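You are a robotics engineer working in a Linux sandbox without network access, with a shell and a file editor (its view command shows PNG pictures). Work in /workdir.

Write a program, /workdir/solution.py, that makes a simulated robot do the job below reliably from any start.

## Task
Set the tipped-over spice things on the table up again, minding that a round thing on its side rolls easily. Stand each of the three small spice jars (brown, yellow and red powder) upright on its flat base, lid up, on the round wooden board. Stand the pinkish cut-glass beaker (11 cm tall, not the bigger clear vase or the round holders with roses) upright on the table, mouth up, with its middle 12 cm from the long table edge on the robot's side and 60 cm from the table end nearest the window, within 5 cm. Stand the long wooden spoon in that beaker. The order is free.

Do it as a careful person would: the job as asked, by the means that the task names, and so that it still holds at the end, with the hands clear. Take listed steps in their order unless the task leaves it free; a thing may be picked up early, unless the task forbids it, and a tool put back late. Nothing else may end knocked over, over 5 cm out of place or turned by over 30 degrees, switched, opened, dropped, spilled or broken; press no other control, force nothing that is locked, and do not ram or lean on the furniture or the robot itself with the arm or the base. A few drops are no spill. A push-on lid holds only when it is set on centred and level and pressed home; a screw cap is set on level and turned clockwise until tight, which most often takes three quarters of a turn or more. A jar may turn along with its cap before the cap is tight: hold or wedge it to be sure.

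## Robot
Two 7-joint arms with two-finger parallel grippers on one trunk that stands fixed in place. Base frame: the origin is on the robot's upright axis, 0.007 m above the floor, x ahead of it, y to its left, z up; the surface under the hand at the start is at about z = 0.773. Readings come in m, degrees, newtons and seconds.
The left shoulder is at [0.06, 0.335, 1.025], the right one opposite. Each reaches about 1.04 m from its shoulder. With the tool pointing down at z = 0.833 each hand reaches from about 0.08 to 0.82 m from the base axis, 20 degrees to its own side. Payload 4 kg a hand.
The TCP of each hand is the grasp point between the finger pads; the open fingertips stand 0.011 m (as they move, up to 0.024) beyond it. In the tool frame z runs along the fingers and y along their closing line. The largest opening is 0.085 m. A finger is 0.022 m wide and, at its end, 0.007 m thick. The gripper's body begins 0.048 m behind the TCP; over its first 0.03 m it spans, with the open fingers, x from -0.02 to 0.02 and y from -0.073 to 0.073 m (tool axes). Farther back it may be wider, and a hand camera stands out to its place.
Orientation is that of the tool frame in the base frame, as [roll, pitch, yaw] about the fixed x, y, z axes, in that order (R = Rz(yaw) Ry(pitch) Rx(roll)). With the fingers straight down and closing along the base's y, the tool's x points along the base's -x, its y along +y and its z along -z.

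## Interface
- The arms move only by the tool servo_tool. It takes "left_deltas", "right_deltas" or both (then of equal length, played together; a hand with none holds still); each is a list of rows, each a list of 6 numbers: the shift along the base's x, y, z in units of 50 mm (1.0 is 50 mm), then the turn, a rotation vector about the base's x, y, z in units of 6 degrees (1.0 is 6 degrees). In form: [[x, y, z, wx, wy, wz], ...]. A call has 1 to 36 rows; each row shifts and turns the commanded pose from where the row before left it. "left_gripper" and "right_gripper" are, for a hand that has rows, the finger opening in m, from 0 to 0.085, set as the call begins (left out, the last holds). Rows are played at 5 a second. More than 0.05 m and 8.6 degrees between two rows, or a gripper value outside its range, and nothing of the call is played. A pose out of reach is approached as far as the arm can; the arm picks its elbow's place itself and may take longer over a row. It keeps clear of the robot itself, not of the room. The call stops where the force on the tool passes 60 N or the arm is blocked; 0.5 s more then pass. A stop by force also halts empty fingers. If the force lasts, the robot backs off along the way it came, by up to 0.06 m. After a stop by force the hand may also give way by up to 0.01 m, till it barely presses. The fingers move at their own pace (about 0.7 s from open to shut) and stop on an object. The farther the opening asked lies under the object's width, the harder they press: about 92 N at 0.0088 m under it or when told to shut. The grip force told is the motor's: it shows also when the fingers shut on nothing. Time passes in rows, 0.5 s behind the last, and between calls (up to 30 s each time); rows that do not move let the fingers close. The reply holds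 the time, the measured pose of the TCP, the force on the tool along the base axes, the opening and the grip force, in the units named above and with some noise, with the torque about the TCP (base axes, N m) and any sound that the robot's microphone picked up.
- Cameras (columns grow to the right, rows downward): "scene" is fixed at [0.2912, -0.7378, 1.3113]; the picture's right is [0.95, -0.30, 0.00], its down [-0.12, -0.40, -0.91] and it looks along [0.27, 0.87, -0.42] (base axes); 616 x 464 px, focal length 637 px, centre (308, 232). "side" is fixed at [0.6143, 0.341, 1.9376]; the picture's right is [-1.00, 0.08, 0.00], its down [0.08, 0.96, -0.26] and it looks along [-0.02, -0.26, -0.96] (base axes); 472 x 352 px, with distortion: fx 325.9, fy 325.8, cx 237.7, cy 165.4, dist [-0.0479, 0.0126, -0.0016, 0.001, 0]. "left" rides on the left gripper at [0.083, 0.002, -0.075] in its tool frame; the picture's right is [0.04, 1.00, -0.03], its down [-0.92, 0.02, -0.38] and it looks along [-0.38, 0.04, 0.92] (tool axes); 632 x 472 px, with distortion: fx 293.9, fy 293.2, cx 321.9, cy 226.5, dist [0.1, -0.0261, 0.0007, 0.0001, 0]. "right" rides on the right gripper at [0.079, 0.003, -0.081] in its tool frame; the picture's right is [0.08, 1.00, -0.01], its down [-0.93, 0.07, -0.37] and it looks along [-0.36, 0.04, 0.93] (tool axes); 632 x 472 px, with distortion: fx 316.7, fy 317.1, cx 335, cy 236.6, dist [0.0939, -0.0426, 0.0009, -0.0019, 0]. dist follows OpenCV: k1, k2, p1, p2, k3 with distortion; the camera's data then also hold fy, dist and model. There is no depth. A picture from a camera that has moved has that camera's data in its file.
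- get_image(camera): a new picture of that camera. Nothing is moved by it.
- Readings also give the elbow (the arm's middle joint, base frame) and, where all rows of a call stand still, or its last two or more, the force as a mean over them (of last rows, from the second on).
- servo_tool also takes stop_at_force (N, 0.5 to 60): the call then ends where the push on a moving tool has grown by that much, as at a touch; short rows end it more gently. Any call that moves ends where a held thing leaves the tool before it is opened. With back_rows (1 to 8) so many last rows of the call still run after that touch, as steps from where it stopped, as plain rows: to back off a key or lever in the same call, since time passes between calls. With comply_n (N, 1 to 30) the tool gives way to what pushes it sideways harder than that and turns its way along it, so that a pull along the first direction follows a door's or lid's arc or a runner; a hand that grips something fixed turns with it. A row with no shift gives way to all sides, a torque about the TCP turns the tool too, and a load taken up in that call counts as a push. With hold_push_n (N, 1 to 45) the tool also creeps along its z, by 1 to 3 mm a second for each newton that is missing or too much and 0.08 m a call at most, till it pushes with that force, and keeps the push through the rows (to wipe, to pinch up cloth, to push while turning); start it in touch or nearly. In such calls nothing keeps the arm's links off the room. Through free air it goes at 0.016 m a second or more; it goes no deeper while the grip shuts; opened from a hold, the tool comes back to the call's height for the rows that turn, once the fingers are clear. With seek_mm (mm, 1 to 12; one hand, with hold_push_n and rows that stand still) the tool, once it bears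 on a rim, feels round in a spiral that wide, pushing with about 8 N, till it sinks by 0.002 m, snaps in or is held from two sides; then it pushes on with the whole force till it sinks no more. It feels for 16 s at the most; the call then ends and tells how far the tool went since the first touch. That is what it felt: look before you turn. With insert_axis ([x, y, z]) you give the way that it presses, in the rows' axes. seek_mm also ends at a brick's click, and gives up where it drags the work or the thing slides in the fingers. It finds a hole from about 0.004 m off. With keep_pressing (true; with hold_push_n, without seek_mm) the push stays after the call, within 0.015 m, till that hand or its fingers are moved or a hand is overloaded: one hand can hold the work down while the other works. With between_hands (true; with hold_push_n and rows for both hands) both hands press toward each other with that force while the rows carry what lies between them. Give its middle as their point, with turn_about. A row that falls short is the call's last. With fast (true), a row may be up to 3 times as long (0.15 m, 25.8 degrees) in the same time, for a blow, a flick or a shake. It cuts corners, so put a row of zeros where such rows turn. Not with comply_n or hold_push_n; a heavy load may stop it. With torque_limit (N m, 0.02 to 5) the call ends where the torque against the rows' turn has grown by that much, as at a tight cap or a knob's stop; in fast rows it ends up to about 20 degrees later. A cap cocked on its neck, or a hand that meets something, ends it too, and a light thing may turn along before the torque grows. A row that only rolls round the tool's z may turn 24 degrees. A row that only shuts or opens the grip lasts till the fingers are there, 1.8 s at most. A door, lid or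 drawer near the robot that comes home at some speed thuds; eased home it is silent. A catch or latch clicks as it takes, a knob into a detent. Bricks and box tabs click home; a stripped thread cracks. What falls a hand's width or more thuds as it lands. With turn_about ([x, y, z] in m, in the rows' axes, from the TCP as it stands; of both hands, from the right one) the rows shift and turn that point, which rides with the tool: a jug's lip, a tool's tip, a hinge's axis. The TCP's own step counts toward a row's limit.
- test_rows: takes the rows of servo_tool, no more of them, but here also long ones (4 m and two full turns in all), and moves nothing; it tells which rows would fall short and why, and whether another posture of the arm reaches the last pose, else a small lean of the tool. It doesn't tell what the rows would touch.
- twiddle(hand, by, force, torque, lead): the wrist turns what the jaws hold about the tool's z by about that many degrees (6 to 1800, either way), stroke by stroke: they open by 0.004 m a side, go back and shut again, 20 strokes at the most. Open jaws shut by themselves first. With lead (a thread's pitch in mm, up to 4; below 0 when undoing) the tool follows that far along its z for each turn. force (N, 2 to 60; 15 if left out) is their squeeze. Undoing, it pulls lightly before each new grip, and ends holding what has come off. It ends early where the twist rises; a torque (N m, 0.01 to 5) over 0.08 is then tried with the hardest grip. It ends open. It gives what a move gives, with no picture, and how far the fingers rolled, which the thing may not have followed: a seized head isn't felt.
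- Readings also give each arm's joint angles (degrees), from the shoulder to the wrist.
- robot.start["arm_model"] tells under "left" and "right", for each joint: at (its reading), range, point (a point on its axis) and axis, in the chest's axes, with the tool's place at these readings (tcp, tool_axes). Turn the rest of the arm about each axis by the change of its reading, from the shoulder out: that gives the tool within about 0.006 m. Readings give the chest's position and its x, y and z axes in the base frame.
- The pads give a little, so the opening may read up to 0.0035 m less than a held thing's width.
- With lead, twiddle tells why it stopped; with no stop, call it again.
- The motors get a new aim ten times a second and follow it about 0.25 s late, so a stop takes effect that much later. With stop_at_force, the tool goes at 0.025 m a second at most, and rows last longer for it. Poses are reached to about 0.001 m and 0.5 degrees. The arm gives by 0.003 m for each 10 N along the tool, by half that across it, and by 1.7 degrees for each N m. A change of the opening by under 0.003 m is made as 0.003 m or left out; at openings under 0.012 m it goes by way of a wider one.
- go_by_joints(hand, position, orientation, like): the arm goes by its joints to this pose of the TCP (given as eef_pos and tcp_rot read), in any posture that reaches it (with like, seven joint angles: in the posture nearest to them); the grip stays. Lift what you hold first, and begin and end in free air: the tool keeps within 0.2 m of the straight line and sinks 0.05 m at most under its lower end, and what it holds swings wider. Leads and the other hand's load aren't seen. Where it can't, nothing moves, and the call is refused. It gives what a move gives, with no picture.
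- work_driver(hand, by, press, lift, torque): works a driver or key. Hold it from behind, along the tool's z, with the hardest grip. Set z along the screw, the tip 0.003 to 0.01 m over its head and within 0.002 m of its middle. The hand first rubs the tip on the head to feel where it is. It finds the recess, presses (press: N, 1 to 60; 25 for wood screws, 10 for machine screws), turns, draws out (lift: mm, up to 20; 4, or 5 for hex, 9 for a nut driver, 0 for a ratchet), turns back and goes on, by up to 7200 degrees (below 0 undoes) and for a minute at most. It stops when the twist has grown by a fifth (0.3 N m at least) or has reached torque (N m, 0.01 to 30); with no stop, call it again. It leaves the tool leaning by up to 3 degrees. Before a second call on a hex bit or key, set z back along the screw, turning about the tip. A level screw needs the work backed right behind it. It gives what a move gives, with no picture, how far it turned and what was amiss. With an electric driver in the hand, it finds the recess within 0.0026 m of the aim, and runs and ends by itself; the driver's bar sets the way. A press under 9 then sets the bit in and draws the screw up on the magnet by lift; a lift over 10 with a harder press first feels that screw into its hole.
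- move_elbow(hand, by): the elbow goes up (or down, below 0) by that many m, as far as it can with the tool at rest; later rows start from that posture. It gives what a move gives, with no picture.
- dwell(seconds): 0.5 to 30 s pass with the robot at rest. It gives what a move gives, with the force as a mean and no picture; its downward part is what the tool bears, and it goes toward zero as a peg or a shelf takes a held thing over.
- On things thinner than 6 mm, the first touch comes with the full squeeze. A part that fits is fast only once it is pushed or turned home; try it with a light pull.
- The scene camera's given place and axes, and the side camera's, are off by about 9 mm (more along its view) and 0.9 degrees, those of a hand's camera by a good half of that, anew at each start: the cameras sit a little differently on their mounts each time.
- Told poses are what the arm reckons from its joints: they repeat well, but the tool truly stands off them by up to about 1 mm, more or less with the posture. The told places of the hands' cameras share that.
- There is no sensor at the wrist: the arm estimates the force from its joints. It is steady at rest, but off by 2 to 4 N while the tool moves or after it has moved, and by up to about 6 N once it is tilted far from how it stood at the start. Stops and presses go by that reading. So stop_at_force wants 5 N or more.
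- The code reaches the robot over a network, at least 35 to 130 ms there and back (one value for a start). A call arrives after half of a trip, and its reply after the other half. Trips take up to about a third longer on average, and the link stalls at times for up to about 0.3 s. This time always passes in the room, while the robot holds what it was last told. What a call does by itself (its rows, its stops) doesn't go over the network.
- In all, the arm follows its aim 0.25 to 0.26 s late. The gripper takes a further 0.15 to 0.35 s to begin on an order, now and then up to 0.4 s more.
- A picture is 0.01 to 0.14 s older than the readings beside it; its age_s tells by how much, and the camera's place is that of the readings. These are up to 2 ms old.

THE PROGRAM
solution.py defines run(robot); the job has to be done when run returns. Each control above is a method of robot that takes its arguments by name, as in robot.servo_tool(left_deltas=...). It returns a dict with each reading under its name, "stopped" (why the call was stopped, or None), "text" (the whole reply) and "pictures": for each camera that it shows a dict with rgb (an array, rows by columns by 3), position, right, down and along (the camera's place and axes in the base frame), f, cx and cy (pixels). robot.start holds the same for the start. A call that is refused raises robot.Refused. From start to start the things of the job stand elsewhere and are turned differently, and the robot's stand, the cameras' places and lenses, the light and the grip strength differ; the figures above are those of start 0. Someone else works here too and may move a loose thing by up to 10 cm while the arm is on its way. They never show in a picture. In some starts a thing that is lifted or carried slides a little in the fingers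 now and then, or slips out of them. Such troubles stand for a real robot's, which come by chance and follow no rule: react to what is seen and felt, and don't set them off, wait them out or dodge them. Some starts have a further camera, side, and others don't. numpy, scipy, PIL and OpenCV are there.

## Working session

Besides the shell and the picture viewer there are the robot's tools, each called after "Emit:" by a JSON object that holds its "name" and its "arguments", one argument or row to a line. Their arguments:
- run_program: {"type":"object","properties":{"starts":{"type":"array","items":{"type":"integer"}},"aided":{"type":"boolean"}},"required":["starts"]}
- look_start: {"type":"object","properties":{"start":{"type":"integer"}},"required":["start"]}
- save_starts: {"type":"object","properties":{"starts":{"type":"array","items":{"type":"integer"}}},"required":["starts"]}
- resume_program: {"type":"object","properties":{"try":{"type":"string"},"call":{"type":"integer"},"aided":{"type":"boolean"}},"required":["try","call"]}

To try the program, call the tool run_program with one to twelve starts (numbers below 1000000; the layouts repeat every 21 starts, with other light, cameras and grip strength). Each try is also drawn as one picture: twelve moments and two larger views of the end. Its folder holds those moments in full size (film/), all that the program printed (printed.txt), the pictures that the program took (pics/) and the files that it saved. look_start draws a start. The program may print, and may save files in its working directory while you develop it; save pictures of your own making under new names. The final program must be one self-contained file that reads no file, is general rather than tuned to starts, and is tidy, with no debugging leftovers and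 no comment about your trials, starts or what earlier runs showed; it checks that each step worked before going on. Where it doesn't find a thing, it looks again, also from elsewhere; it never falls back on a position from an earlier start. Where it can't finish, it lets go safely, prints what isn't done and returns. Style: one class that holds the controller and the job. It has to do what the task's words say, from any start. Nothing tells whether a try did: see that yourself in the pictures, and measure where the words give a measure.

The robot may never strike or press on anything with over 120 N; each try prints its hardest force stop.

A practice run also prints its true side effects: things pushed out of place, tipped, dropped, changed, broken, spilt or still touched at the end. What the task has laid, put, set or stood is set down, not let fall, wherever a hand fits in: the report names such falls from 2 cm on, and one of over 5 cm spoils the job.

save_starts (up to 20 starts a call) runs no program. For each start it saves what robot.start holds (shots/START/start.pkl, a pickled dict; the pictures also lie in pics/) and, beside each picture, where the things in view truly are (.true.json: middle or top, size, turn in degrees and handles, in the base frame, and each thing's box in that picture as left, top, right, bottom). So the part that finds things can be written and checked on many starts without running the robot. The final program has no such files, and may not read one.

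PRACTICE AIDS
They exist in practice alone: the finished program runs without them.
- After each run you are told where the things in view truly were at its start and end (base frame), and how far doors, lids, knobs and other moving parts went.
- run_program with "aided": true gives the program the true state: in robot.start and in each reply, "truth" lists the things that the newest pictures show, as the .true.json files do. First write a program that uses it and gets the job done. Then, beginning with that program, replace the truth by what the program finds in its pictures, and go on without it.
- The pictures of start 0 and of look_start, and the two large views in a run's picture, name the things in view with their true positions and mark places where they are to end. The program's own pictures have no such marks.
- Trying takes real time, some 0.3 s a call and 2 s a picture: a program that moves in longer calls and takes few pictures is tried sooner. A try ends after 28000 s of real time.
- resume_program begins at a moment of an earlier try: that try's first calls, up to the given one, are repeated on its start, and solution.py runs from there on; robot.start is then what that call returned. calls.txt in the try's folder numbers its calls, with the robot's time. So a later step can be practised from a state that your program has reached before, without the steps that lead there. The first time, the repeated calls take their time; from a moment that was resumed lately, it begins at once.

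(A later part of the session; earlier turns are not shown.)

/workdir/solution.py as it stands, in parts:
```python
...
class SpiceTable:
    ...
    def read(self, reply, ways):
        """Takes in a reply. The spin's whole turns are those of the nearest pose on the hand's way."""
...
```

View /tmp/a.png

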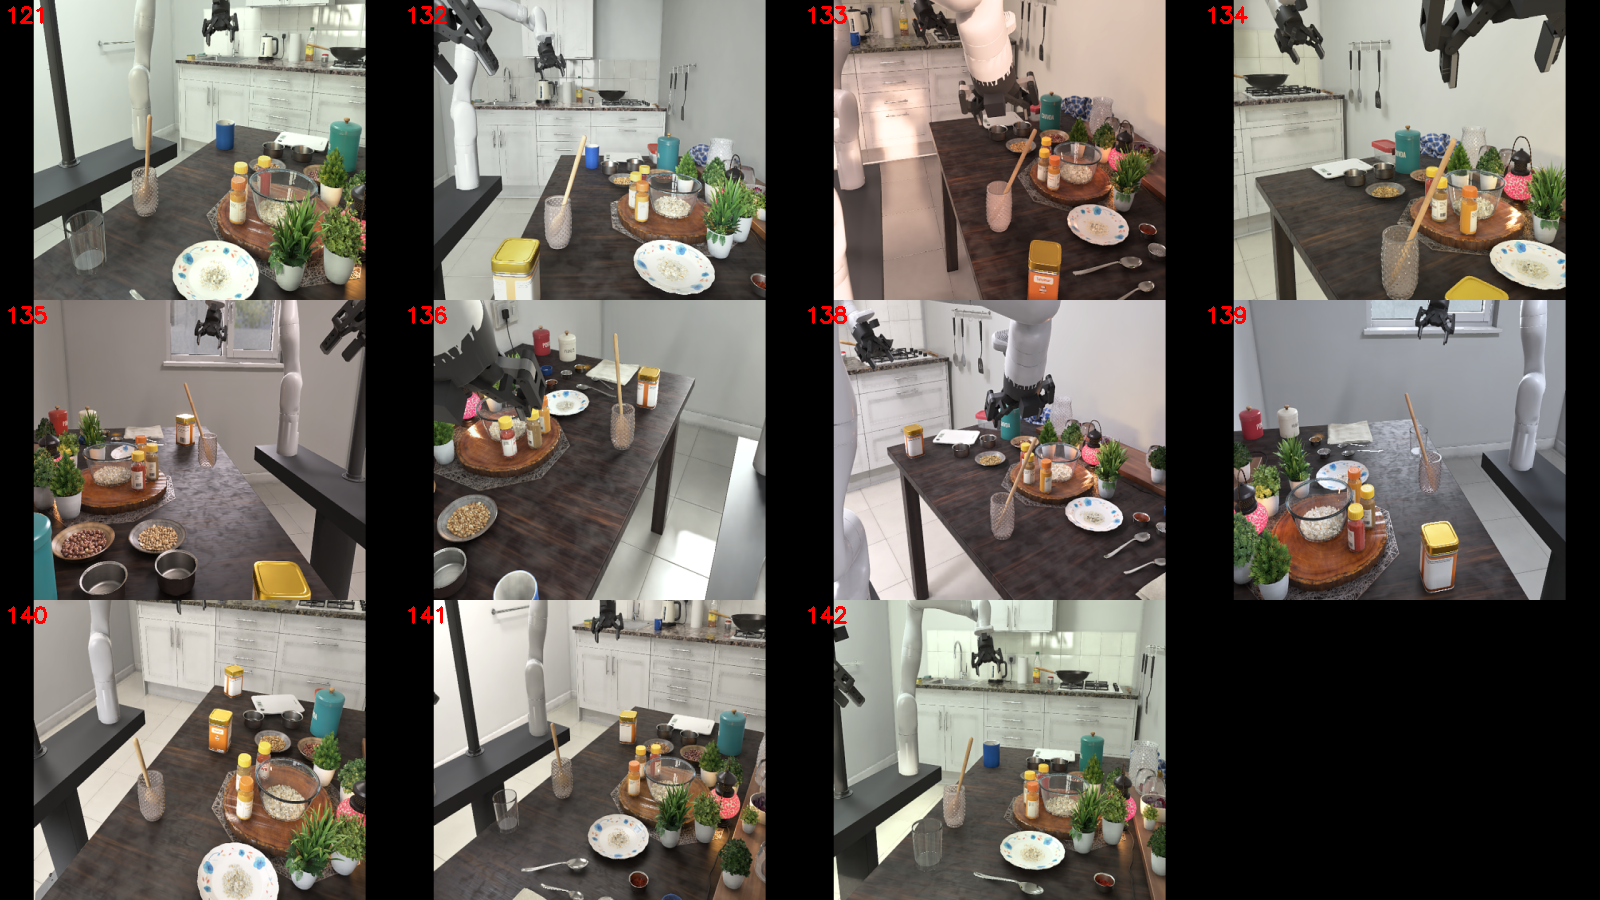

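Emit:
{"name": "run_program", "arguments": {
  "starts": [143,144,145,146,147,148,149,150,151,152,158,175]
}}

```text
start 143: the program ran to its end; ended at 513 s after 327 calls; force stops 0; side effects: none; picture: runs/027_start143/film.png
truly, at the start (base frame, m): cumin jar middle [0.675, 0.006, 0.827], turned -78.0 degrees; round wooden board middle [0.853, -0.003, 0.788], turned -92.0 degrees; turmeric jar middle [0.69, -0.11, 0.827], turned -138.0 degrees; paprika jar middle [0.677, 0.061, 0.827], turned 62.0 degrees; cut glass beaker middle [0.648, -0.26, 0.832], turned -103.0 degrees; table front strip top [0.522, -0.008, 0.776], turned -92.0 degrees; wooden spoon middle [0.488, 0.4, 0.784], turned -2.0 degrees; lid middle [0.677, 0.061, 0.872], turned 62.0 degrees; lid middle [0.675, 0.006, 0.872], turned -78.0 degrees; mug middle [0.477, -0.398, 0.827], turned -52.0 degrees
truly, at the end (base frame, m): cumin jar middle [0.743, 0.0, 0.849], turned -93.0 degrees; round wooden board middle [0.853, -0.003, 0.788], turned -92.0 degrees; turmeric jar middle [0.75, -0.058, 0.849], turned -79.0 degrees; paprika jar middle [0.789, 0.081, 0.849], turned 107.0 degrees; cut glass beaker middle [0.504, -0.152, 0.832], turned -88.0 degrees; table front strip top [0.522, -0.008, 0.776], turned -92.0 degrees; wooden spoon middle [0.485, -0.188, 0.921], turned 64.0 degrees; mug middle [0.477, -0.398, 0.827], turned -52.0 degrees; lid middle [0.525, 0.637, 0.883], turned -163.0 degrees; masala tin middle [0.525, 0.637, 0.832], turned -163.0 degrees
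truly, parts that move: kitchen scale tare button slides from 0 (shut) to 2 (open) mm: -0 at the start, -0 to -0 on the way, -0 at the end
All done.

start 144: the program ran to its end; ended at 656 s after 389 calls; force stops 0; side effects: none; picture: runs/027_start144/film.png
truly, at the start (base frame, m): cumin jar middle [0.577, -0.011, 0.798], turned -75.0 degrees; round wooden board middle [0.879, 0.015, 0.789], turned -89.0 degrees; turmeric jar middle [0.65, -0.159, 0.798], turned -50.0 degrees; paprika jar middle [0.712, 0.096, 0.828], turned 68.0 degrees; cut glass beaker middle [0.695, -0.249, 0.832], turned -103.0 degrees; table front strip top [0.549, -0.009, 0.777], turned -89.0 degrees; wooden spoon middle [0.594, 0.318, 0.784], turned -87.0 degrees; lid middle [0.534, -0.022, 0.797], turned -75.0 degrees; lid middle [0.712, 0.096, 0.873], turned 68.0 degrees; lid middle [0.616, -0.188, 0.797], turned -50.0 degrees
truly, at the end (base frame, m): cumin jar middle [0.771, 0.013, 0.851], turned 75.0 degrees; round wooden board middle [0.879, 0.015, 0.789], turned -89.0 degrees; turmeric jar middle [0.801, -0.08, 0.851], turned 91.0 degrees; paprika jar middle [0.812, 0.086, 0.851], turned 97.0 degrees; cut glass beaker middle [0.541, -0.154, 0.832], turned -57.0 degrees; table front strip top [0.549, -0.009, 0.777], turned -89.0 degrees; wooden spoon middle [0.575, -0.176, 0.92], turned 143.0 degrees; lid middle [0.528, 0.669, 0.884], turned -33.0 degrees; masala tin middle [0.528, 0.669, 0.833], turned -33.0 degrees
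truly, parts that move: kitchen scale tare button slides from 0 (shut) to 2 (open) mm: -0 at the start, -0 to -0 on the way, -0 at the end
All done.

start 145: the program ran to its end; ended at 701 s after 450 calls; force stops 0; side effects: none; picture: runs/027_start145/film.png
truly, at the start (base frame, m): cumin jar middle [0.531, -0.044, 0.791], turned -79.0 degrees; round wooden board middle [0.831, -0.027, 0.783], turned -90.0 degrees; turmeric jar middle [0.604, -0.2, 0.792], turned -53.0 degrees; paprika jar middle [0.664, 0.059, 0.822], turned 100.0 degrees; cut glass beaker middle [0.645, -0.285, 0.825], turned -97.0 degrees; table front strip top [0.5, -0.044, 0.77], turned -90.0 degrees; wooden spoon middle [0.503, 0.296, 0.778], turned -56.0 degrees; lid middle [0.568, -0.226, 0.792], turned -53.0 degrees; lid middle [0.487, -0.052, 0.791], turned -79.0 degrees; spoon middle [0.708, -0.419, 0.779], turned -43.0 degrees
truly, at the end (base frame, m): cumin jar middle [0.721, -0.03, 0.844], turned 75.0 degrees; round wooden board middle [0.831, -0.027, 0.783], turned -90.0 degrees; turmeric jar middle [0.752, -0.12, 0.844], turned 81.0 degrees; paprika jar middle [0.76, 0.048, 0.844], turned 130.0 degrees; cut glass beaker middle [0.487, -0.191, 0.825], turned -22.0 degrees; table front strip top [0.5, -0.044, 0.77], turned -90.0 degrees; wooden spoon middle [0.514, -0.22, 0.912], turned 130.0 degrees; lid middle [0.439, 0.612, 0.877], turned -105.0 degrees; masala tin middle [0.439, 0.612, 0.827], turned -105.0 degrees; steel snack bowl middle [0.677, 0.4, 0.792], turned -79.0 degrees
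truly, parts that move: kitchen scale tare button slides from 0 (shut) to 2 (open) mm: -0 at the start, -0 to -0 on the way, -0 at the end
Looking again, since the beaker is slipping out.
All done.

start 146: the program ran to its end; ended at 629 s after 365 calls; force stops 0; side effects: none; picture: runs/027_start146/film.png
truly, at the start (base frame, m): cumin jar middle [0.666, 0.052, 0.809], turned -80.0 degrees; round wooden board middle [0.906, 0.083, 0.8], turned -86.0 degrees; turmeric jar middle [0.723, -0.099, 0.809], turned -50.0 degrees; paprika jar middle [0.732, 0.147, 0.839], turned 102.0 degrees; cut glass beaker middle [0.737, -0.189, 0.843], turned -76.0 degrees; table front strip top [0.578, 0.042, 0.787], turned -86.0 degrees; wooden spoon middle [0.629, 0.316, 0.795], turned -95.0 degrees; lid middle [0.622, 0.044, 0.809], turned -80.0 degrees; lid middle [0.732, 0.147, 0.883], turned 102.0 degrees; lid middle [0.485, 0.469, 0.894], turned 127.0 degrees; masala tin middle [0.485, 0.469, 0.844], turned 127.0 degrees
truly, at the end (base frame, m): cumin jar middle [0.801, 0.075, 0.861], turned 81.0 degrees; round wooden board middle [0.906, 0.083, 0.8], turned -86.0 degrees; turmeric jar middle [0.838, -0.014, 0.861], turned 61.0 degrees; paprika jar middle [0.838, 0.152, 0.861], turned 102.0 degrees; cut glass beaker middle [0.581, -0.107, 0.843], turned -107.0 degrees; table front strip top [0.578, 0.042, 0.787], turned -86.0 degrees; wooden spoon middle [0.616, -0.126, 0.931], turned 150.0 degrees; lid middle [0.485, 0.469, 0.894], turned 127.0 degrees; masala tin middle [0.485, 0.469, 0.844], turned 127.0 degrees; lid middle [0.531, 0.63, 0.894], turned 36.0 degrees; mug middle [0.617, -0.376, 0.838], turned 142.0 degrees; masala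 tin middle [0.531, 0.63, 0.844], turned 36.0 degrees
truly, parts that move: kitchen scale tare button slides from 0 (shut) to 2 (open) mm: -0 at the start, -0 to -0 on the way, -0 at the end
All done.

start 147: the program ran to its end; ended at 605 s after 355 calls; force stops 0; side effects: none; picture: runs/027_start147/film.png
truly, at the start (base frame, m): cumin jar middle [0.677, 0.045, 0.847], turned -87.0 degrees; round wooden board middle [0.836, 0.054, 0.786], turned -88.0 degrees; turmeric jar middle [0.613, -0.119, 0.794], turned -52.0 degrees; paprika jar middle [0.579, 0.176, 0.794], turned -116.0 degrees; cut glass beaker middle [0.653, -0.226, 0.827], turned -84.0 degrees; table front strip top [0.506, 0.028, 0.773], turned -88.0 degrees; wooden spoon middle [0.458, 0.433, 0.781], turned 166.0 degrees; lid middle [0.503, -0.35, 0.88], turned 113.0 degrees; lid middle [0.578, -0.146, 0.794], turned -52.0 degrees; masala tin middle [0.503, -0.35, 0.829], turned 113.0 degrees; lid middle [0.677, 0.045, 0.891], turned -87.0 degrees
truly, at the end (base frame, m): cumin jar middle [0.735, 0.064, 0.847], turned -13.0 degrees; round wooden board middle [0.836, 0.054, 0.786], turned -88.0 degrees; turmeric jar middle [0.753, -0.024, 0.847], turned 90.0 degrees; paprika jar middle [0.737, 0.124, 0.847], turned 60.0 degrees; cut glass beaker middle [0.499, -0.114, 0.827], turned -56.0 degrees; table front strip top [0.506, 0.028, 0.773], turned -88.0 degrees; wooden spoon middle [0.529, -0.138, 0.914], turned 139.0 degrees; lid middle [0.503, -0.35, 0.88], turned 113.0 degrees; masala tin middle [0.503, -0.35, 0.829], turned 113.0 degrees; steel snack bowl middle [0.671, 0.492, 0.795], turned -125.0 degrees
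truly, parts that move: kitchen scale tare button slides from 0 (shut) to 2 (open) mm: -0 at the start, -0 to -0 on the way, -0 at the end
Looking again, since the beaker is no longer where it was.
All done.

start 148: the program ran to its end; ended at 597 s after 404 calls; force stops 0; side effects: none; picture: runs/027_start148/film.png
truly, at the start (base frame, m): cumin jar middle [0.619, 0.041, 0.802], turned -76.0 degrees; round wooden board middle [0.877, 0.102, 0.793], turned -85.0 degrees; turmeric jar middle [0.728, -0.107, 0.802], turned 133.0 degrees; paprika jar middle [0.706, 0.177, 0.832], turned 96.0 degrees; cut glass beaker middle [0.715, -0.192, 0.835], turned -82.0 degrees; table front strip top [0.549, 0.059, 0.781], turned -85.0 degrees; wooden spoon middle [0.494, 0.451, 0.788], turned 10.0 degrees; lid middle [0.523, 0.277, 0.888], turned 65.0 degrees; lid middle [0.575, 0.03, 0.802], turned -76.0 degrees; masala tin middle [0.523, 0.277, 0.837], turned 65.0 degrees; lid middle [0.695, -0.137, 0.802], turned 133.0 degrees
truly, at the end (base frame, m): cumin jar middle [0.776, 0.092, 0.855], turned 11.0 degrees; round wooden board middle [0.877, 0.102, 0.793], turned -85.0 degrees; turmeric jar middle [0.808, 0.003, 0.855], turned -69.0 degrees; paprika jar middle [0.806, 0.171, 0.855], turned 126.0 degrees; cut glass beaker middle [0.55, -0.073, 0.835], turned -52.0 degrees; table front strip top [0.549, 0.059, 0.781], turned -85.0 degrees; wooden spoon middle [0.586, -0.09, 0.922], turned 158.0 degrees; lid middle [0.523, 0.277, 0.888], turned 65.0 degrees; masala tin middle [0.523, 0.277, 0.837], turned 65.0 degrees
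truly, parts that move: kitchen scale tare button slides from 0 (shut) to 2 (open) mm: -0 at the start, -0 to -0 on the way, -0 at the end
All done.

start 149: the program ran to its end; ended at 591 s after 371 calls; force stops 0; side effects: none; picture: runs/027_start149/film.png
truly, at the start (base frame, m): cumin jar middle [0.578, -0.02, 0.799], turned -79.0 degrees; round wooden board middle [0.875, -0.021, 0.791], turned -93.0 degrees; turmeric jar middle [0.622, -0.157, 0.8], turned -59.0 degrees; paprika jar middle [0.715, 0.074, 0.83], turned 64.0 degrees; cut glass beaker middle [0.671, -0.288, 0.833], turned -86.0 degrees; table front strip top [0.544, -0.018, 0.778], turned -93.0 degrees; wooden spoon middle [0.559, 0.408, 0.786], turned 109.0 degrees; lid middle [0.715, 0.074, 0.874], turned 64.0 degrees; lid middle [0.535, -0.028, 0.799], turned -79.0 degrees
truly, at the end (base frame, m): cumin jar middle [0.765, -0.011, 0.852], turned 75.0 degrees; round wooden board middle [0.875, -0.021, 0.791], turned -93.0 degrees; turmeric jar middle [0.78, -0.088, 0.852], turned 151.0 degrees; paprika jar middle [0.816, 0.063, 0.852], turned 63.0 degrees; cut glass beaker middle [0.526, -0.169, 0.833], turned -69.0 degrees; table front strip top [0.544, -0.018, 0.778], turned -93.0 degrees; wooden spoon middle [0.555, -0.196, 0.921], turned 136.0 degrees; lid middle [0.502, -0.486, 0.885], turned -23.0 degrees; masala tin middle [0.502, -0.486, 0.835], turned -23.0 degrees
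truly, parts that move: kitchen scale tare button slides from 0 (shut) to 2 (open) mm: -0 at the start, -0 to -0 on the way, -0 at the end
Looking again, since the beaker is no longer where it was.
All done.

start 150: the program ran to its end; ended at 572 s after 359 calls; force stops 0; side effects: none; picture: runs/027_start150/film.png
truly, at the start (base frame, m): cumin jar middle [0.57, -0.054, 0.801], turned -85.0 degrees; round wooden board middle [0.832, -0.062, 0.793], turned -93.0 degrees; turmeric jar middle [0.589, -0.217, 0.801], turned -56.0 degrees; paprika jar middle [0.672, 0.033, 0.831], turned 67.0 degrees; cut glass beaker middle [0.627, -0.312, 0.835], turned -108.0 degrees; table front strip top [0.501, -0.058, 0.78], turned -93.0 degrees; wooden spoon middle [0.519, 0.141, 0.788], turned -133.0 degrees; lid middle [0.526, -0.058, 0.801], turned -85.0 degrees; lid middle [0.672, 0.033, 0.876], turned 67.0 degrees; lid middle [0.526, 0.367, 0.887], turned -134.0 degrees; lid middle [0.517, -0.445, 0.887], turned 177.0 degrees
truly, at the end (base frame, m): cumin jar middle [0.728, -0.052, 0.854], turned 91.0 degrees; round wooden board middle [0.832, -0.062, 0.793], turned -93.0 degrees; turmeric jar middle [0.749, -0.146, 0.854], turned 60.0 degrees; paprika jar middle [0.772, 0.017, 0.854], turned 95.0 degrees; cut glass beaker middle [0.481, -0.199, 0.835], turned -64.0 degrees; table front strip top [0.501, -0.058, 0.78], turned -93.0 degrees; wooden spoon middle [0.509, -0.227, 0.922], turned 132.0 degrees; lid middle [0.517, -0.445, 0.887], turned 177.0 degrees; lid middle [0.526, 0.367, 0.887], turned -134.0 degrees; masala tin middle [0.517, -0.445, 0.836], turned 177.0 degrees; masala tin middle [0.526, 0.367, 0.836], turned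 -134.0 degrees; steel snack bowl middle [0.674, 0.362, 0.801], turned -67.0 degrees
truly, parts that move: kitchen scale tare button slides from 0 (shut) to 2 (open) mm: -0 at the start, -0 to -0 on the way, -0 at the end
Looking again, since the beaker is no longer where it was.
All done.

start 151: the program ran to its end; ended at 596 s after 385 calls; force stops 0; side effects: none; picture: runs/027_start151/film.png
truly, at the start (base frame, m): cumin jar middle [0.567, -0.052, 0.792], turned -77.0 degrees; round wooden board middle [0.849, -0.015, 0.783], turned -89.0 degrees; turmeric jar middle [0.626, -0.193, 0.791], turned -47.0 degrees; paprika jar middle [0.683, 0.07, 0.822], turned 166.0 degrees; cut glass beaker middle [0.666, -0.273, 0.825], turned -97.0 degrees; table front strip top [0.519, -0.036, 0.771], turned -89.0 degrees; wooden spoon middle [0.481, 0.201, 0.778], turned 107.0 degrees
truly, at the end (base frame, m): cumin jar middle [0.742, -0.015, 0.844], turned 16.0 degrees; round wooden board middle [0.849, -0.015, 0.783], turned -89.0 degrees; turmeric jar middle [0.771, -0.109, 0.844], turned 60.0 degrees; paprika jar middle [0.783, 0.059, 0.844], turned -166.0 degrees; cut glass beaker middle [0.512, -0.183, 0.825], turned -35.0 degrees; table front strip top [0.519, -0.036, 0.771], turned -89.0 degrees; wooden spoon middle [0.538, -0.211, 0.912], turned 131.0 degrees; lid middle [0.519, 0.471, 0.878], turned -131.0 degrees; lid middle [0.53, -0.474, 0.878], turned 30.0 degrees; masala tin middle [0.519, 0.471, 0.827], turned -131.0 degrees; masala tin middle [0.53, -0.474, 0.827], turned 30.0 degrees; kitchen scale tare button middle [0.658, 0.518, 0.79], slid to -0.0 (shut 0.0, open 0.002); steel snack bowl middle [0.683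, 0.407, 0.791], turned -136.0 degrees
truly, parts that move: kitchen scale tare button slides from 0 (shut) to 2 (open) mm: -0 at the start, -0 to -0 on the way, -0 at the end
All done.

start 152: the program ran to its end; ended at 524 s after 337 calls; force stops 0; side effects: none; picture: runs/027_start152/film.png
truly, at the start (base frame, m): cumin jar middle [0.635, -0.007, 0.795], turned 102.0 degrees; round wooden board middle [0.897, 0.089, 0.786], turned -87.0 degrees; turmeric jar middle [0.65, -0.112, 0.795], turned -52.0 degrees; paprika jar middle [0.641, 0.198, 0.795], turned -113.0 degrees; cut glass beaker middle [0.716, -0.191, 0.829], turned -81.0 degrees; table front strip top [0.568, 0.056, 0.774], turned -87.0 degrees; wooden spoon middle [0.534, 0.246, 0.781], turned 130.0 degrees; lid middle [0.566, -0.372, 0.881], turned -94.0 degrees; lid middle [0.615, -0.14, 0.794], turned -52.0 degrees; masala tin middle [0.566, -0.372, 0.83], turned -94.0 degrees; lid middle [0.592, -0.016, 0.795], turned 102.0 degrees; lid middle [0.599, 0.215, 0.794], turned -113.0 degrees
truly, at the end (base frame, m): cumin jar middle [0.791, 0.098, 0.847], turned -134.0 degrees; round wooden board middle [0.897, 0.089, 0.786], turned -87.0 degrees; turmeric jar middle [0.807, 0.005, 0.847], turned 89.0 degrees; paprika jar middle [0.825, 0.173, 0.847], turned 60.0 degrees; cut glass beaker middle [0.565, -0.09, 0.829], turned -80.0 degrees; table front strip top [0.568, 0.056, 0.774], turned -87.0 degrees; wooden spoon middle [0.6, -0.109, 0.917], turned 151.0 degrees; lid middle [0.566, -0.372, 0.881], turned -94.0 degrees; masala tin middle [0.566, -0.372, 0.83], turned -94.0 degrees; mug middle [0.513, 0.546, 0.821], turned -96.0 degrees
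truly, parts that move: kitchen scale tare button slides from 0 (shut) to 2 (open) mm: -0 at the start, -0 to -0 on the way, -0 at the end
All done.

start 158: the program ran to its end; ended at 656 s after 399 calls; force stops 0; side effects: none; picture: runs/027_start158/film.png
truly, at the start (base frame, m): cumin jar middle [0.584, -0.059, 0.809], turned -97.0 degrees; round wooden board middle [0.838, -0.066, 0.801], turned -96.0 degrees; turmeric jar middle [0.594, -0.193, 0.809], turned -60.0 degrees; paprika jar middle [0.685, 0.04, 0.839], turned 96.0 degrees; cut glass beaker middle [0.616, -0.303, 0.842], turned -78.0 degrees; table front strip top [0.508, -0.048, 0.788], turned -96.0 degrees; wooden spoon middle [0.636, 0.111, 0.796], turned 87.0 degrees; lid middle [0.556, -0.215, 0.809], turned -60.0 degrees; lid middle [0.54, -0.053, 0.809], turned -97.0 degrees; lid middle [0.685, 0.04, 0.884], turned 96.0 degrees
truly, at the end (base frame, m): cumin jar middle [0.735, -0.057, 0.862], turned 72.0 degrees; round wooden board middle [0.838, -0.066, 0.801], turned -96.0 degrees; turmeric jar middle [0.753, -0.152, 0.862], turned 104.0 degrees; paprika jar middle [0.782, 0.016, 0.862], turned 126.0 degrees; cut glass beaker middle [0.483, -0.193, 0.842], turned -37.0 degrees; table front strip top [0.508, -0.048, 0.788], turned -96.0 degrees; wooden spoon middle [0.511, -0.22, 0.929], turned 133.0 degrees
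truly, parts that move: kitchen scale tare button slides from 0 (shut) to 2 (open) mm: -0 at the start, -0 to -0 on the way, -0 at the end
Looking again, since the beaker is no longer where it was.
All done.

start 175: the program ran to its end; ended at 842 s after 521 calls; force stops 0; side effects: none; picture: runs/027_start175/film.png
truly, at the start (base frame, m): cumin jar middle [0.548, -0.027, 0.803], turned 102.0 degrees; round wooden board middle [0.877, 0.009, 0.795], turned -91.0 degrees; turmeric jar middle [0.647, -0.161, 0.803], turned -51.0 degrees; paprika jar middle [0.635, 0.141, 0.803], turned -111.0 degrees; cut glass beaker middle [0.688, -0.262, 0.836], turned -98.0 degrees; table front strip top [0.546, -0.003, 0.782], turned -91.0 degrees; wooden spoon middle [0.557, 0.45, 0.79], turned -97.0 degrees; lid middle [0.479, -0.374, 0.889], turned 116.0 degrees; masala tin middle [0.479, -0.374, 0.838], turned 116.0 degrees; lid middle [0.504, -0.036, 0.803], turned 102.0 degrees; lid middle [0.593, 0.157, 0.802], turned -111.0 degrees; lid middle [0.611, -0.187, 0.802], turned -51.0 degrees
truly, at the end (base frame, m): cumin jar middle [0.772, 0.008, 0.856], turned -16.0 degrees; round wooden board middle [0.877, 0.009, 0.795], turned -91.0 degrees; turmeric jar middle [0.798, -0.083, 0.856], turned 60.0 degrees; paprika jar middle [0.81, 0.084, 0.856], turned 90.0 degrees; cut glass beaker middle [0.537, -0.152, 0.836], turned -64.0 degrees; table front strip top [0.546, -0.003, 0.782], turned -91.0 degrees; wooden spoon middle [0.554, -0.188, 0.922], turned 116.0 degrees; lid middle [0.479, -0.374, 0.889], turned 116.0 degrees; masala tin middle [0.479, -0.374, 0.838], turned 116.0 degrees
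truly, parts that move: kitchen scale tare button slides from 0 (shut) to 2 (open) mm: -0 at the start, -0 to -0 on the way, -0 at the end
Looking again, since the beaker is slipping out.
Looking again, since the beaker is slipping out.
Looking again, since the arm was stopped: stopped in row 4 (left hand): the held thing left the tool; the commanded pose is now the measured one.
All done.
```

```bash
cd /workdir && ls -la solution.py && wc -l solution.py && python3 -c "import ast;ast.parse(open('solution.py').read());print('parses')" && grep -nE "open\(|pickle|imread|truth|imwrite|\.save\(" solution.py; ls -d runs/027_*; ls runs/027_*/film | head -20; ls -la --time-style=full-iso runs | tail -26
```

```text
-rw-r--r-- 1 agent agent 69695 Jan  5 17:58 solution.py
1200 solution.py
parses
runs/027_start143
runs/027_start144
runs/027_start145
runs/027_start146
runs/027_start147
runs/027_start148
runs/027_start149
runs/027_start150
runs/027_start151
runs/027_start152
runs/027_start158
runs/027_start175
runs/027_start143/film:
00_0s.png
01_22s.png
02_51s.png
03_73s.png
04_98s.png
05_124s.png
06_166s.png
07_217s.png
08_271s.png
09_337s.png
10_426s.png
11_513s.png

runs/027_start144/film:
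00_0s.png
01_23s.png
02_56s.png
03_89s.png
04_114s.png
drwxr-xr-x   4 agent agent 4096 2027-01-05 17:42:03.697076918 +0000 023_start130
drwxr-xr-x   4 agent agent 4096 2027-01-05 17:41:59.569076767 +0000 023_start131
drwxr-xr-x   4 agent agent 4096 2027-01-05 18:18:16.069156317 +0000 025_start121
drwxr-xr-x   4 agent agent 4096 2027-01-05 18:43:04.017210700 +0000 026_start121
drwxr-xr-x   4 agent agent 4096 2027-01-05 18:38:17.577200231 +0000 026_start132
drwxr-xr-x   4 agent agent 4096 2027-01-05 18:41:39.385207607 +0000 026_start133
drwxr-xr-x   4 agent agent 4096 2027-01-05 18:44:19.333213453 +0000 026_start134
drwxr-xr-x   4 agent agent 4096 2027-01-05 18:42:37.425209728 +0000 026_start135
drwxr-xr-x   4 agent agent 4096 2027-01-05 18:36:50.745197057 +0000 026_start136
drwxr-xr-x   4 agent agent 4096 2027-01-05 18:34:28.277191850 +0000 026_start138
drwxr-xr-x   4 agent agent 4096 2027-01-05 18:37:44.673199028 +0000 026_start139
drwxr-xr-x   4 agent agent 4096 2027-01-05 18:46:19.377217840 +0000 026_start140
drwxr-xr-x   4 agent agent 4096 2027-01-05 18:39:07.541202057 +0000 026_start141
drwxr-xr-x   4 agent agent 4096 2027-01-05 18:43:11.445210972 +0000 026_start142
drwxr-xr-x   4 agent agent 4096 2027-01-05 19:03:28.097255439 +0000 027_start143
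drwxr-xr-x   4 agent agent 4096 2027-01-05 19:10:12.941270236 +0000 027_start144
drwxr-xr-x   4 agent agent 4096 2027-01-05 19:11:06.993272211 +0000 027_start145
drwxr-xr-x   4 agent agent 4096 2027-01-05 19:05:52.229260707 +0000 027_start146
drwxr-xr-x   4 agent agent 4096 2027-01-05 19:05:08.813259120 +0000 027_start147
drwxr-xr-x   4 agent agent 4096 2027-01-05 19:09:44.305269189 +0000 027_start148
drwxr-xr-x   4 agent agent 4096 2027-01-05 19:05:35.237260086 +0000 027_start149
drwxr-xr-x   4 agent agent 4096 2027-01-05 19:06:24.509261887 +0000 027_start150
drwxr-xr-x   4 agent agent 4096 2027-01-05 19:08:43.249266958 +0000 027_start151
drwxr-xr-x   4 agent agent 4096 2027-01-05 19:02:50.985254083 +0000 027_start152
drwxr-xr-x   4 agent agent 4096 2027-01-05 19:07:08.873263508 +0000 027_start158
drwxr-xr-x   4 agent agent 4096 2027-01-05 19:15:37.745282107 +0000 027_start175
```

```bash
cd /workdir && python3 - <<'E'
import glob
from PIL import Image, ImageDraw
ds=sorted(d for d in glob.glob('runs/027_*') if not d.endswith('.png'))
ims=[]
for d in ds:
    fs=sorted(glob.glob(d+'/film/11_*'))
    if not fs: continue
    im=Image.open(fs[0]).convert('RGB'); print(d,fs,im.size)
    im=im.resize((600,int(600*im.size[1]/im.size[0])))
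    ImageDraw.Draw(im).text((5,5),d,fill=(255,0,0))
    ims.append(im)
w,h=ims[0].size
n=len(ims);c=3;r=(n+c-1)//c
M=Image.new('RGB',(w*c,h*r))
for i,im in enumerate(ims): M.paste(im,((i%c)*w,(i//c)*h))
M.save('/tmp/end027.png');print(M.size)
E
```

```text
runs/027_start143 ['runs/027_start143/film/11_513s.png'] (640, 400)
runs/027_start144 ['runs/027_start144/film/11_656s.png'] (640, 400)
runs/027_start145 ['runs/027_start145/film/11_701s.png'] (640, 400)
runs/027_start146 ['runs/027_start146/film/11_629s.png'] (640, 400)
runs/027_start147 ['runs/027_start147/film/11_605s.png'] (640, 400)
runs/027_start148 ['runs/027_start148/film/11_597s.png'] (640, 400)
runs/027_start149 ['runs/027_start149/film/11_591s.png'] (640, 400)
runs/027_start150 ['runs/027_start150/film/11_572s.png'] (640, 400)
runs/027_start151 ['runs/027_start151/film/11_596s.png'] (640, 400)
runs/027_start152 ['runs/027_start152/film/11_524s.png'] (640, 400)
runs/027_start158 ['runs/027_start158/film/11_656s.png'] (640, 400)
runs/027_start175 ['runs/027_start175/film/11_842s.png'] (640, 400)
(1800, 1500)
```

View /tmp/end027.png

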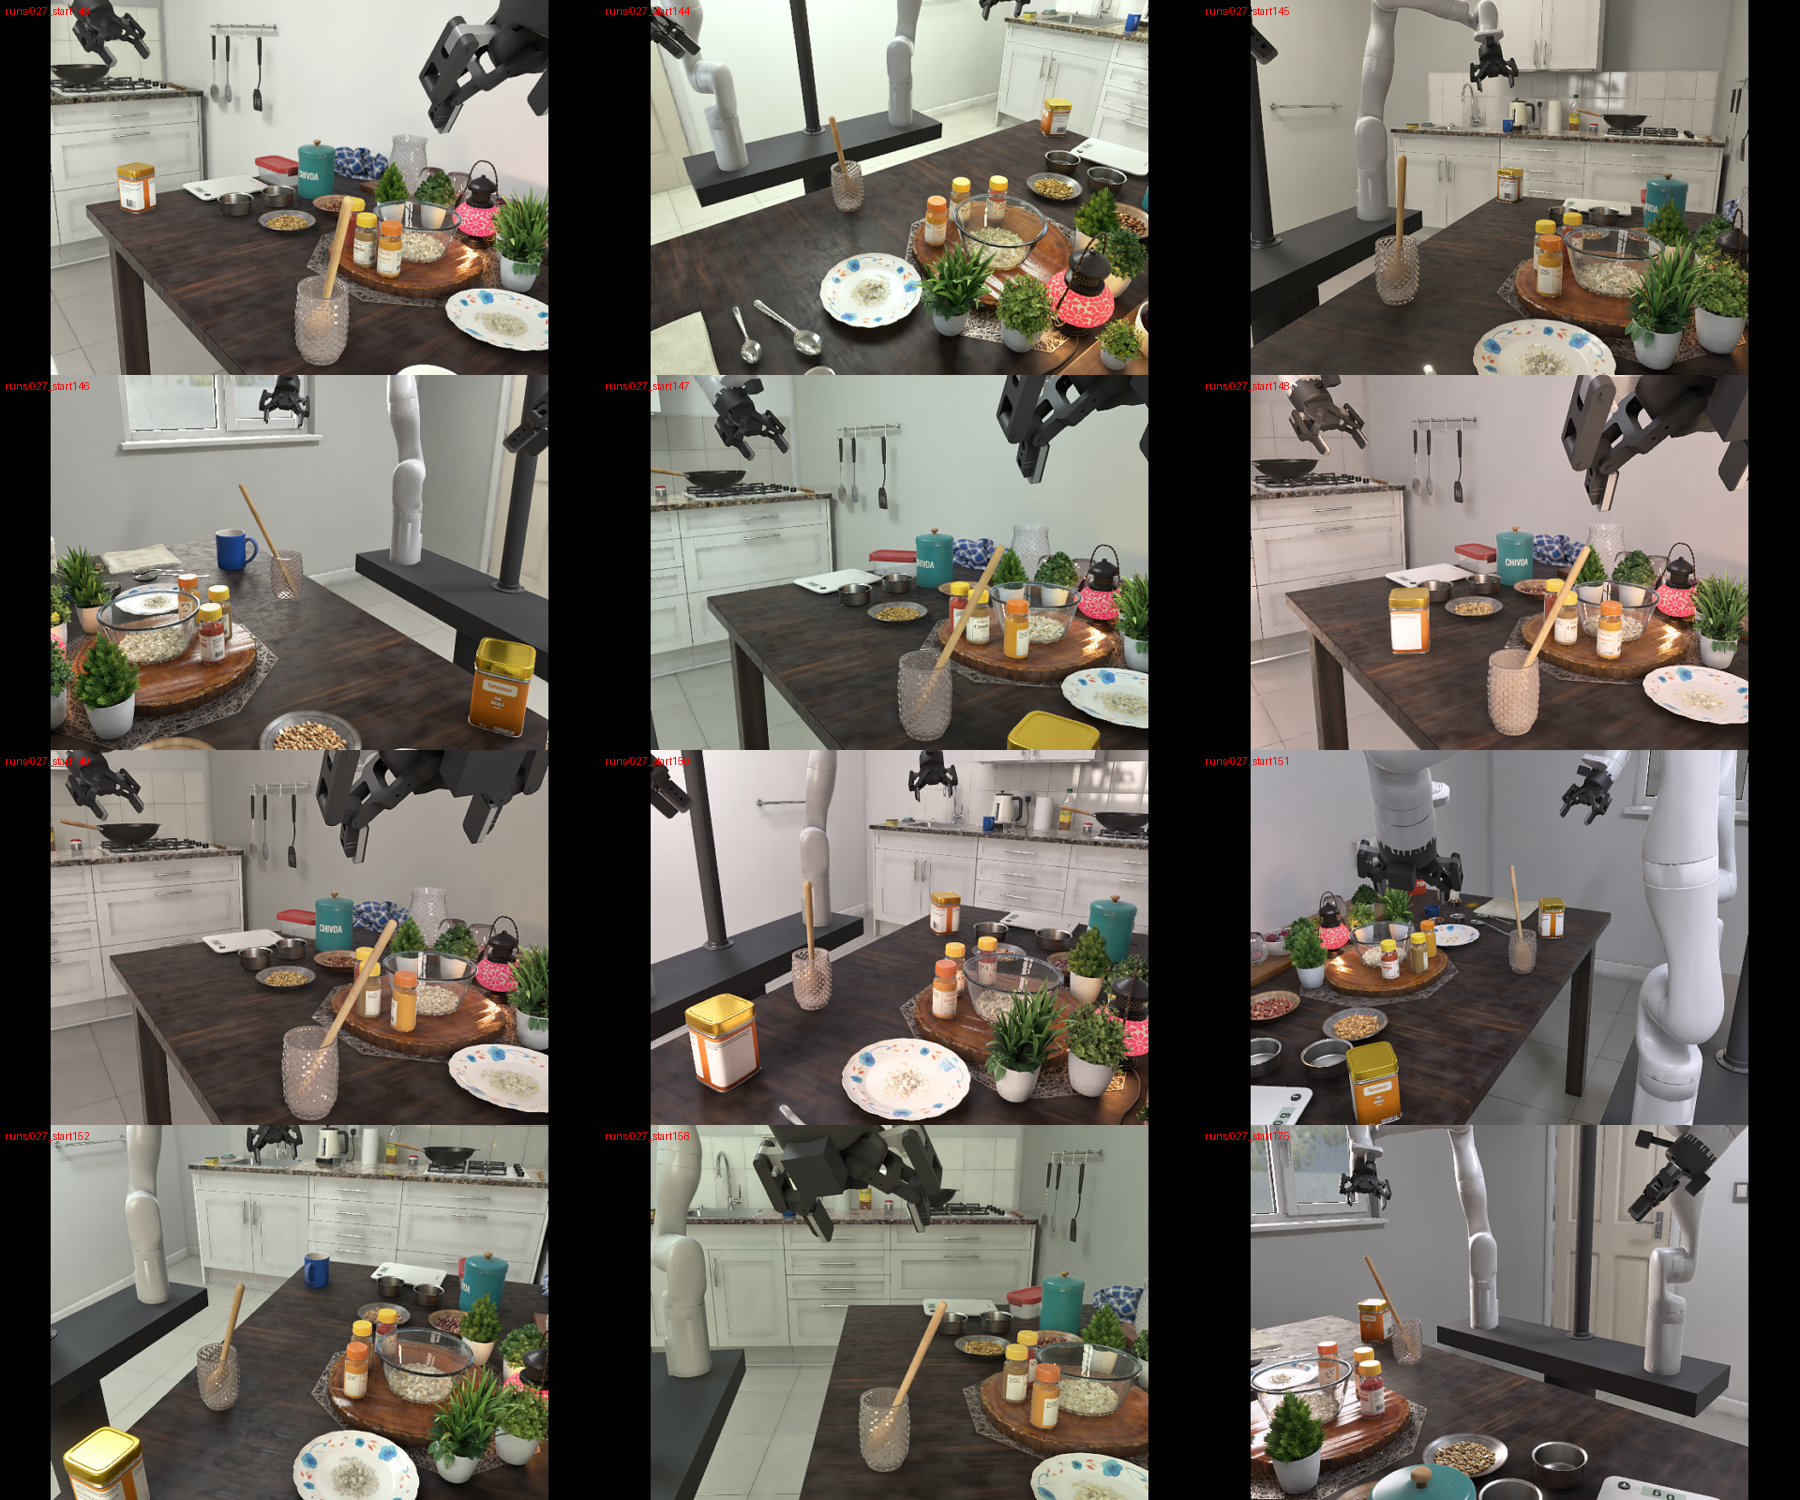

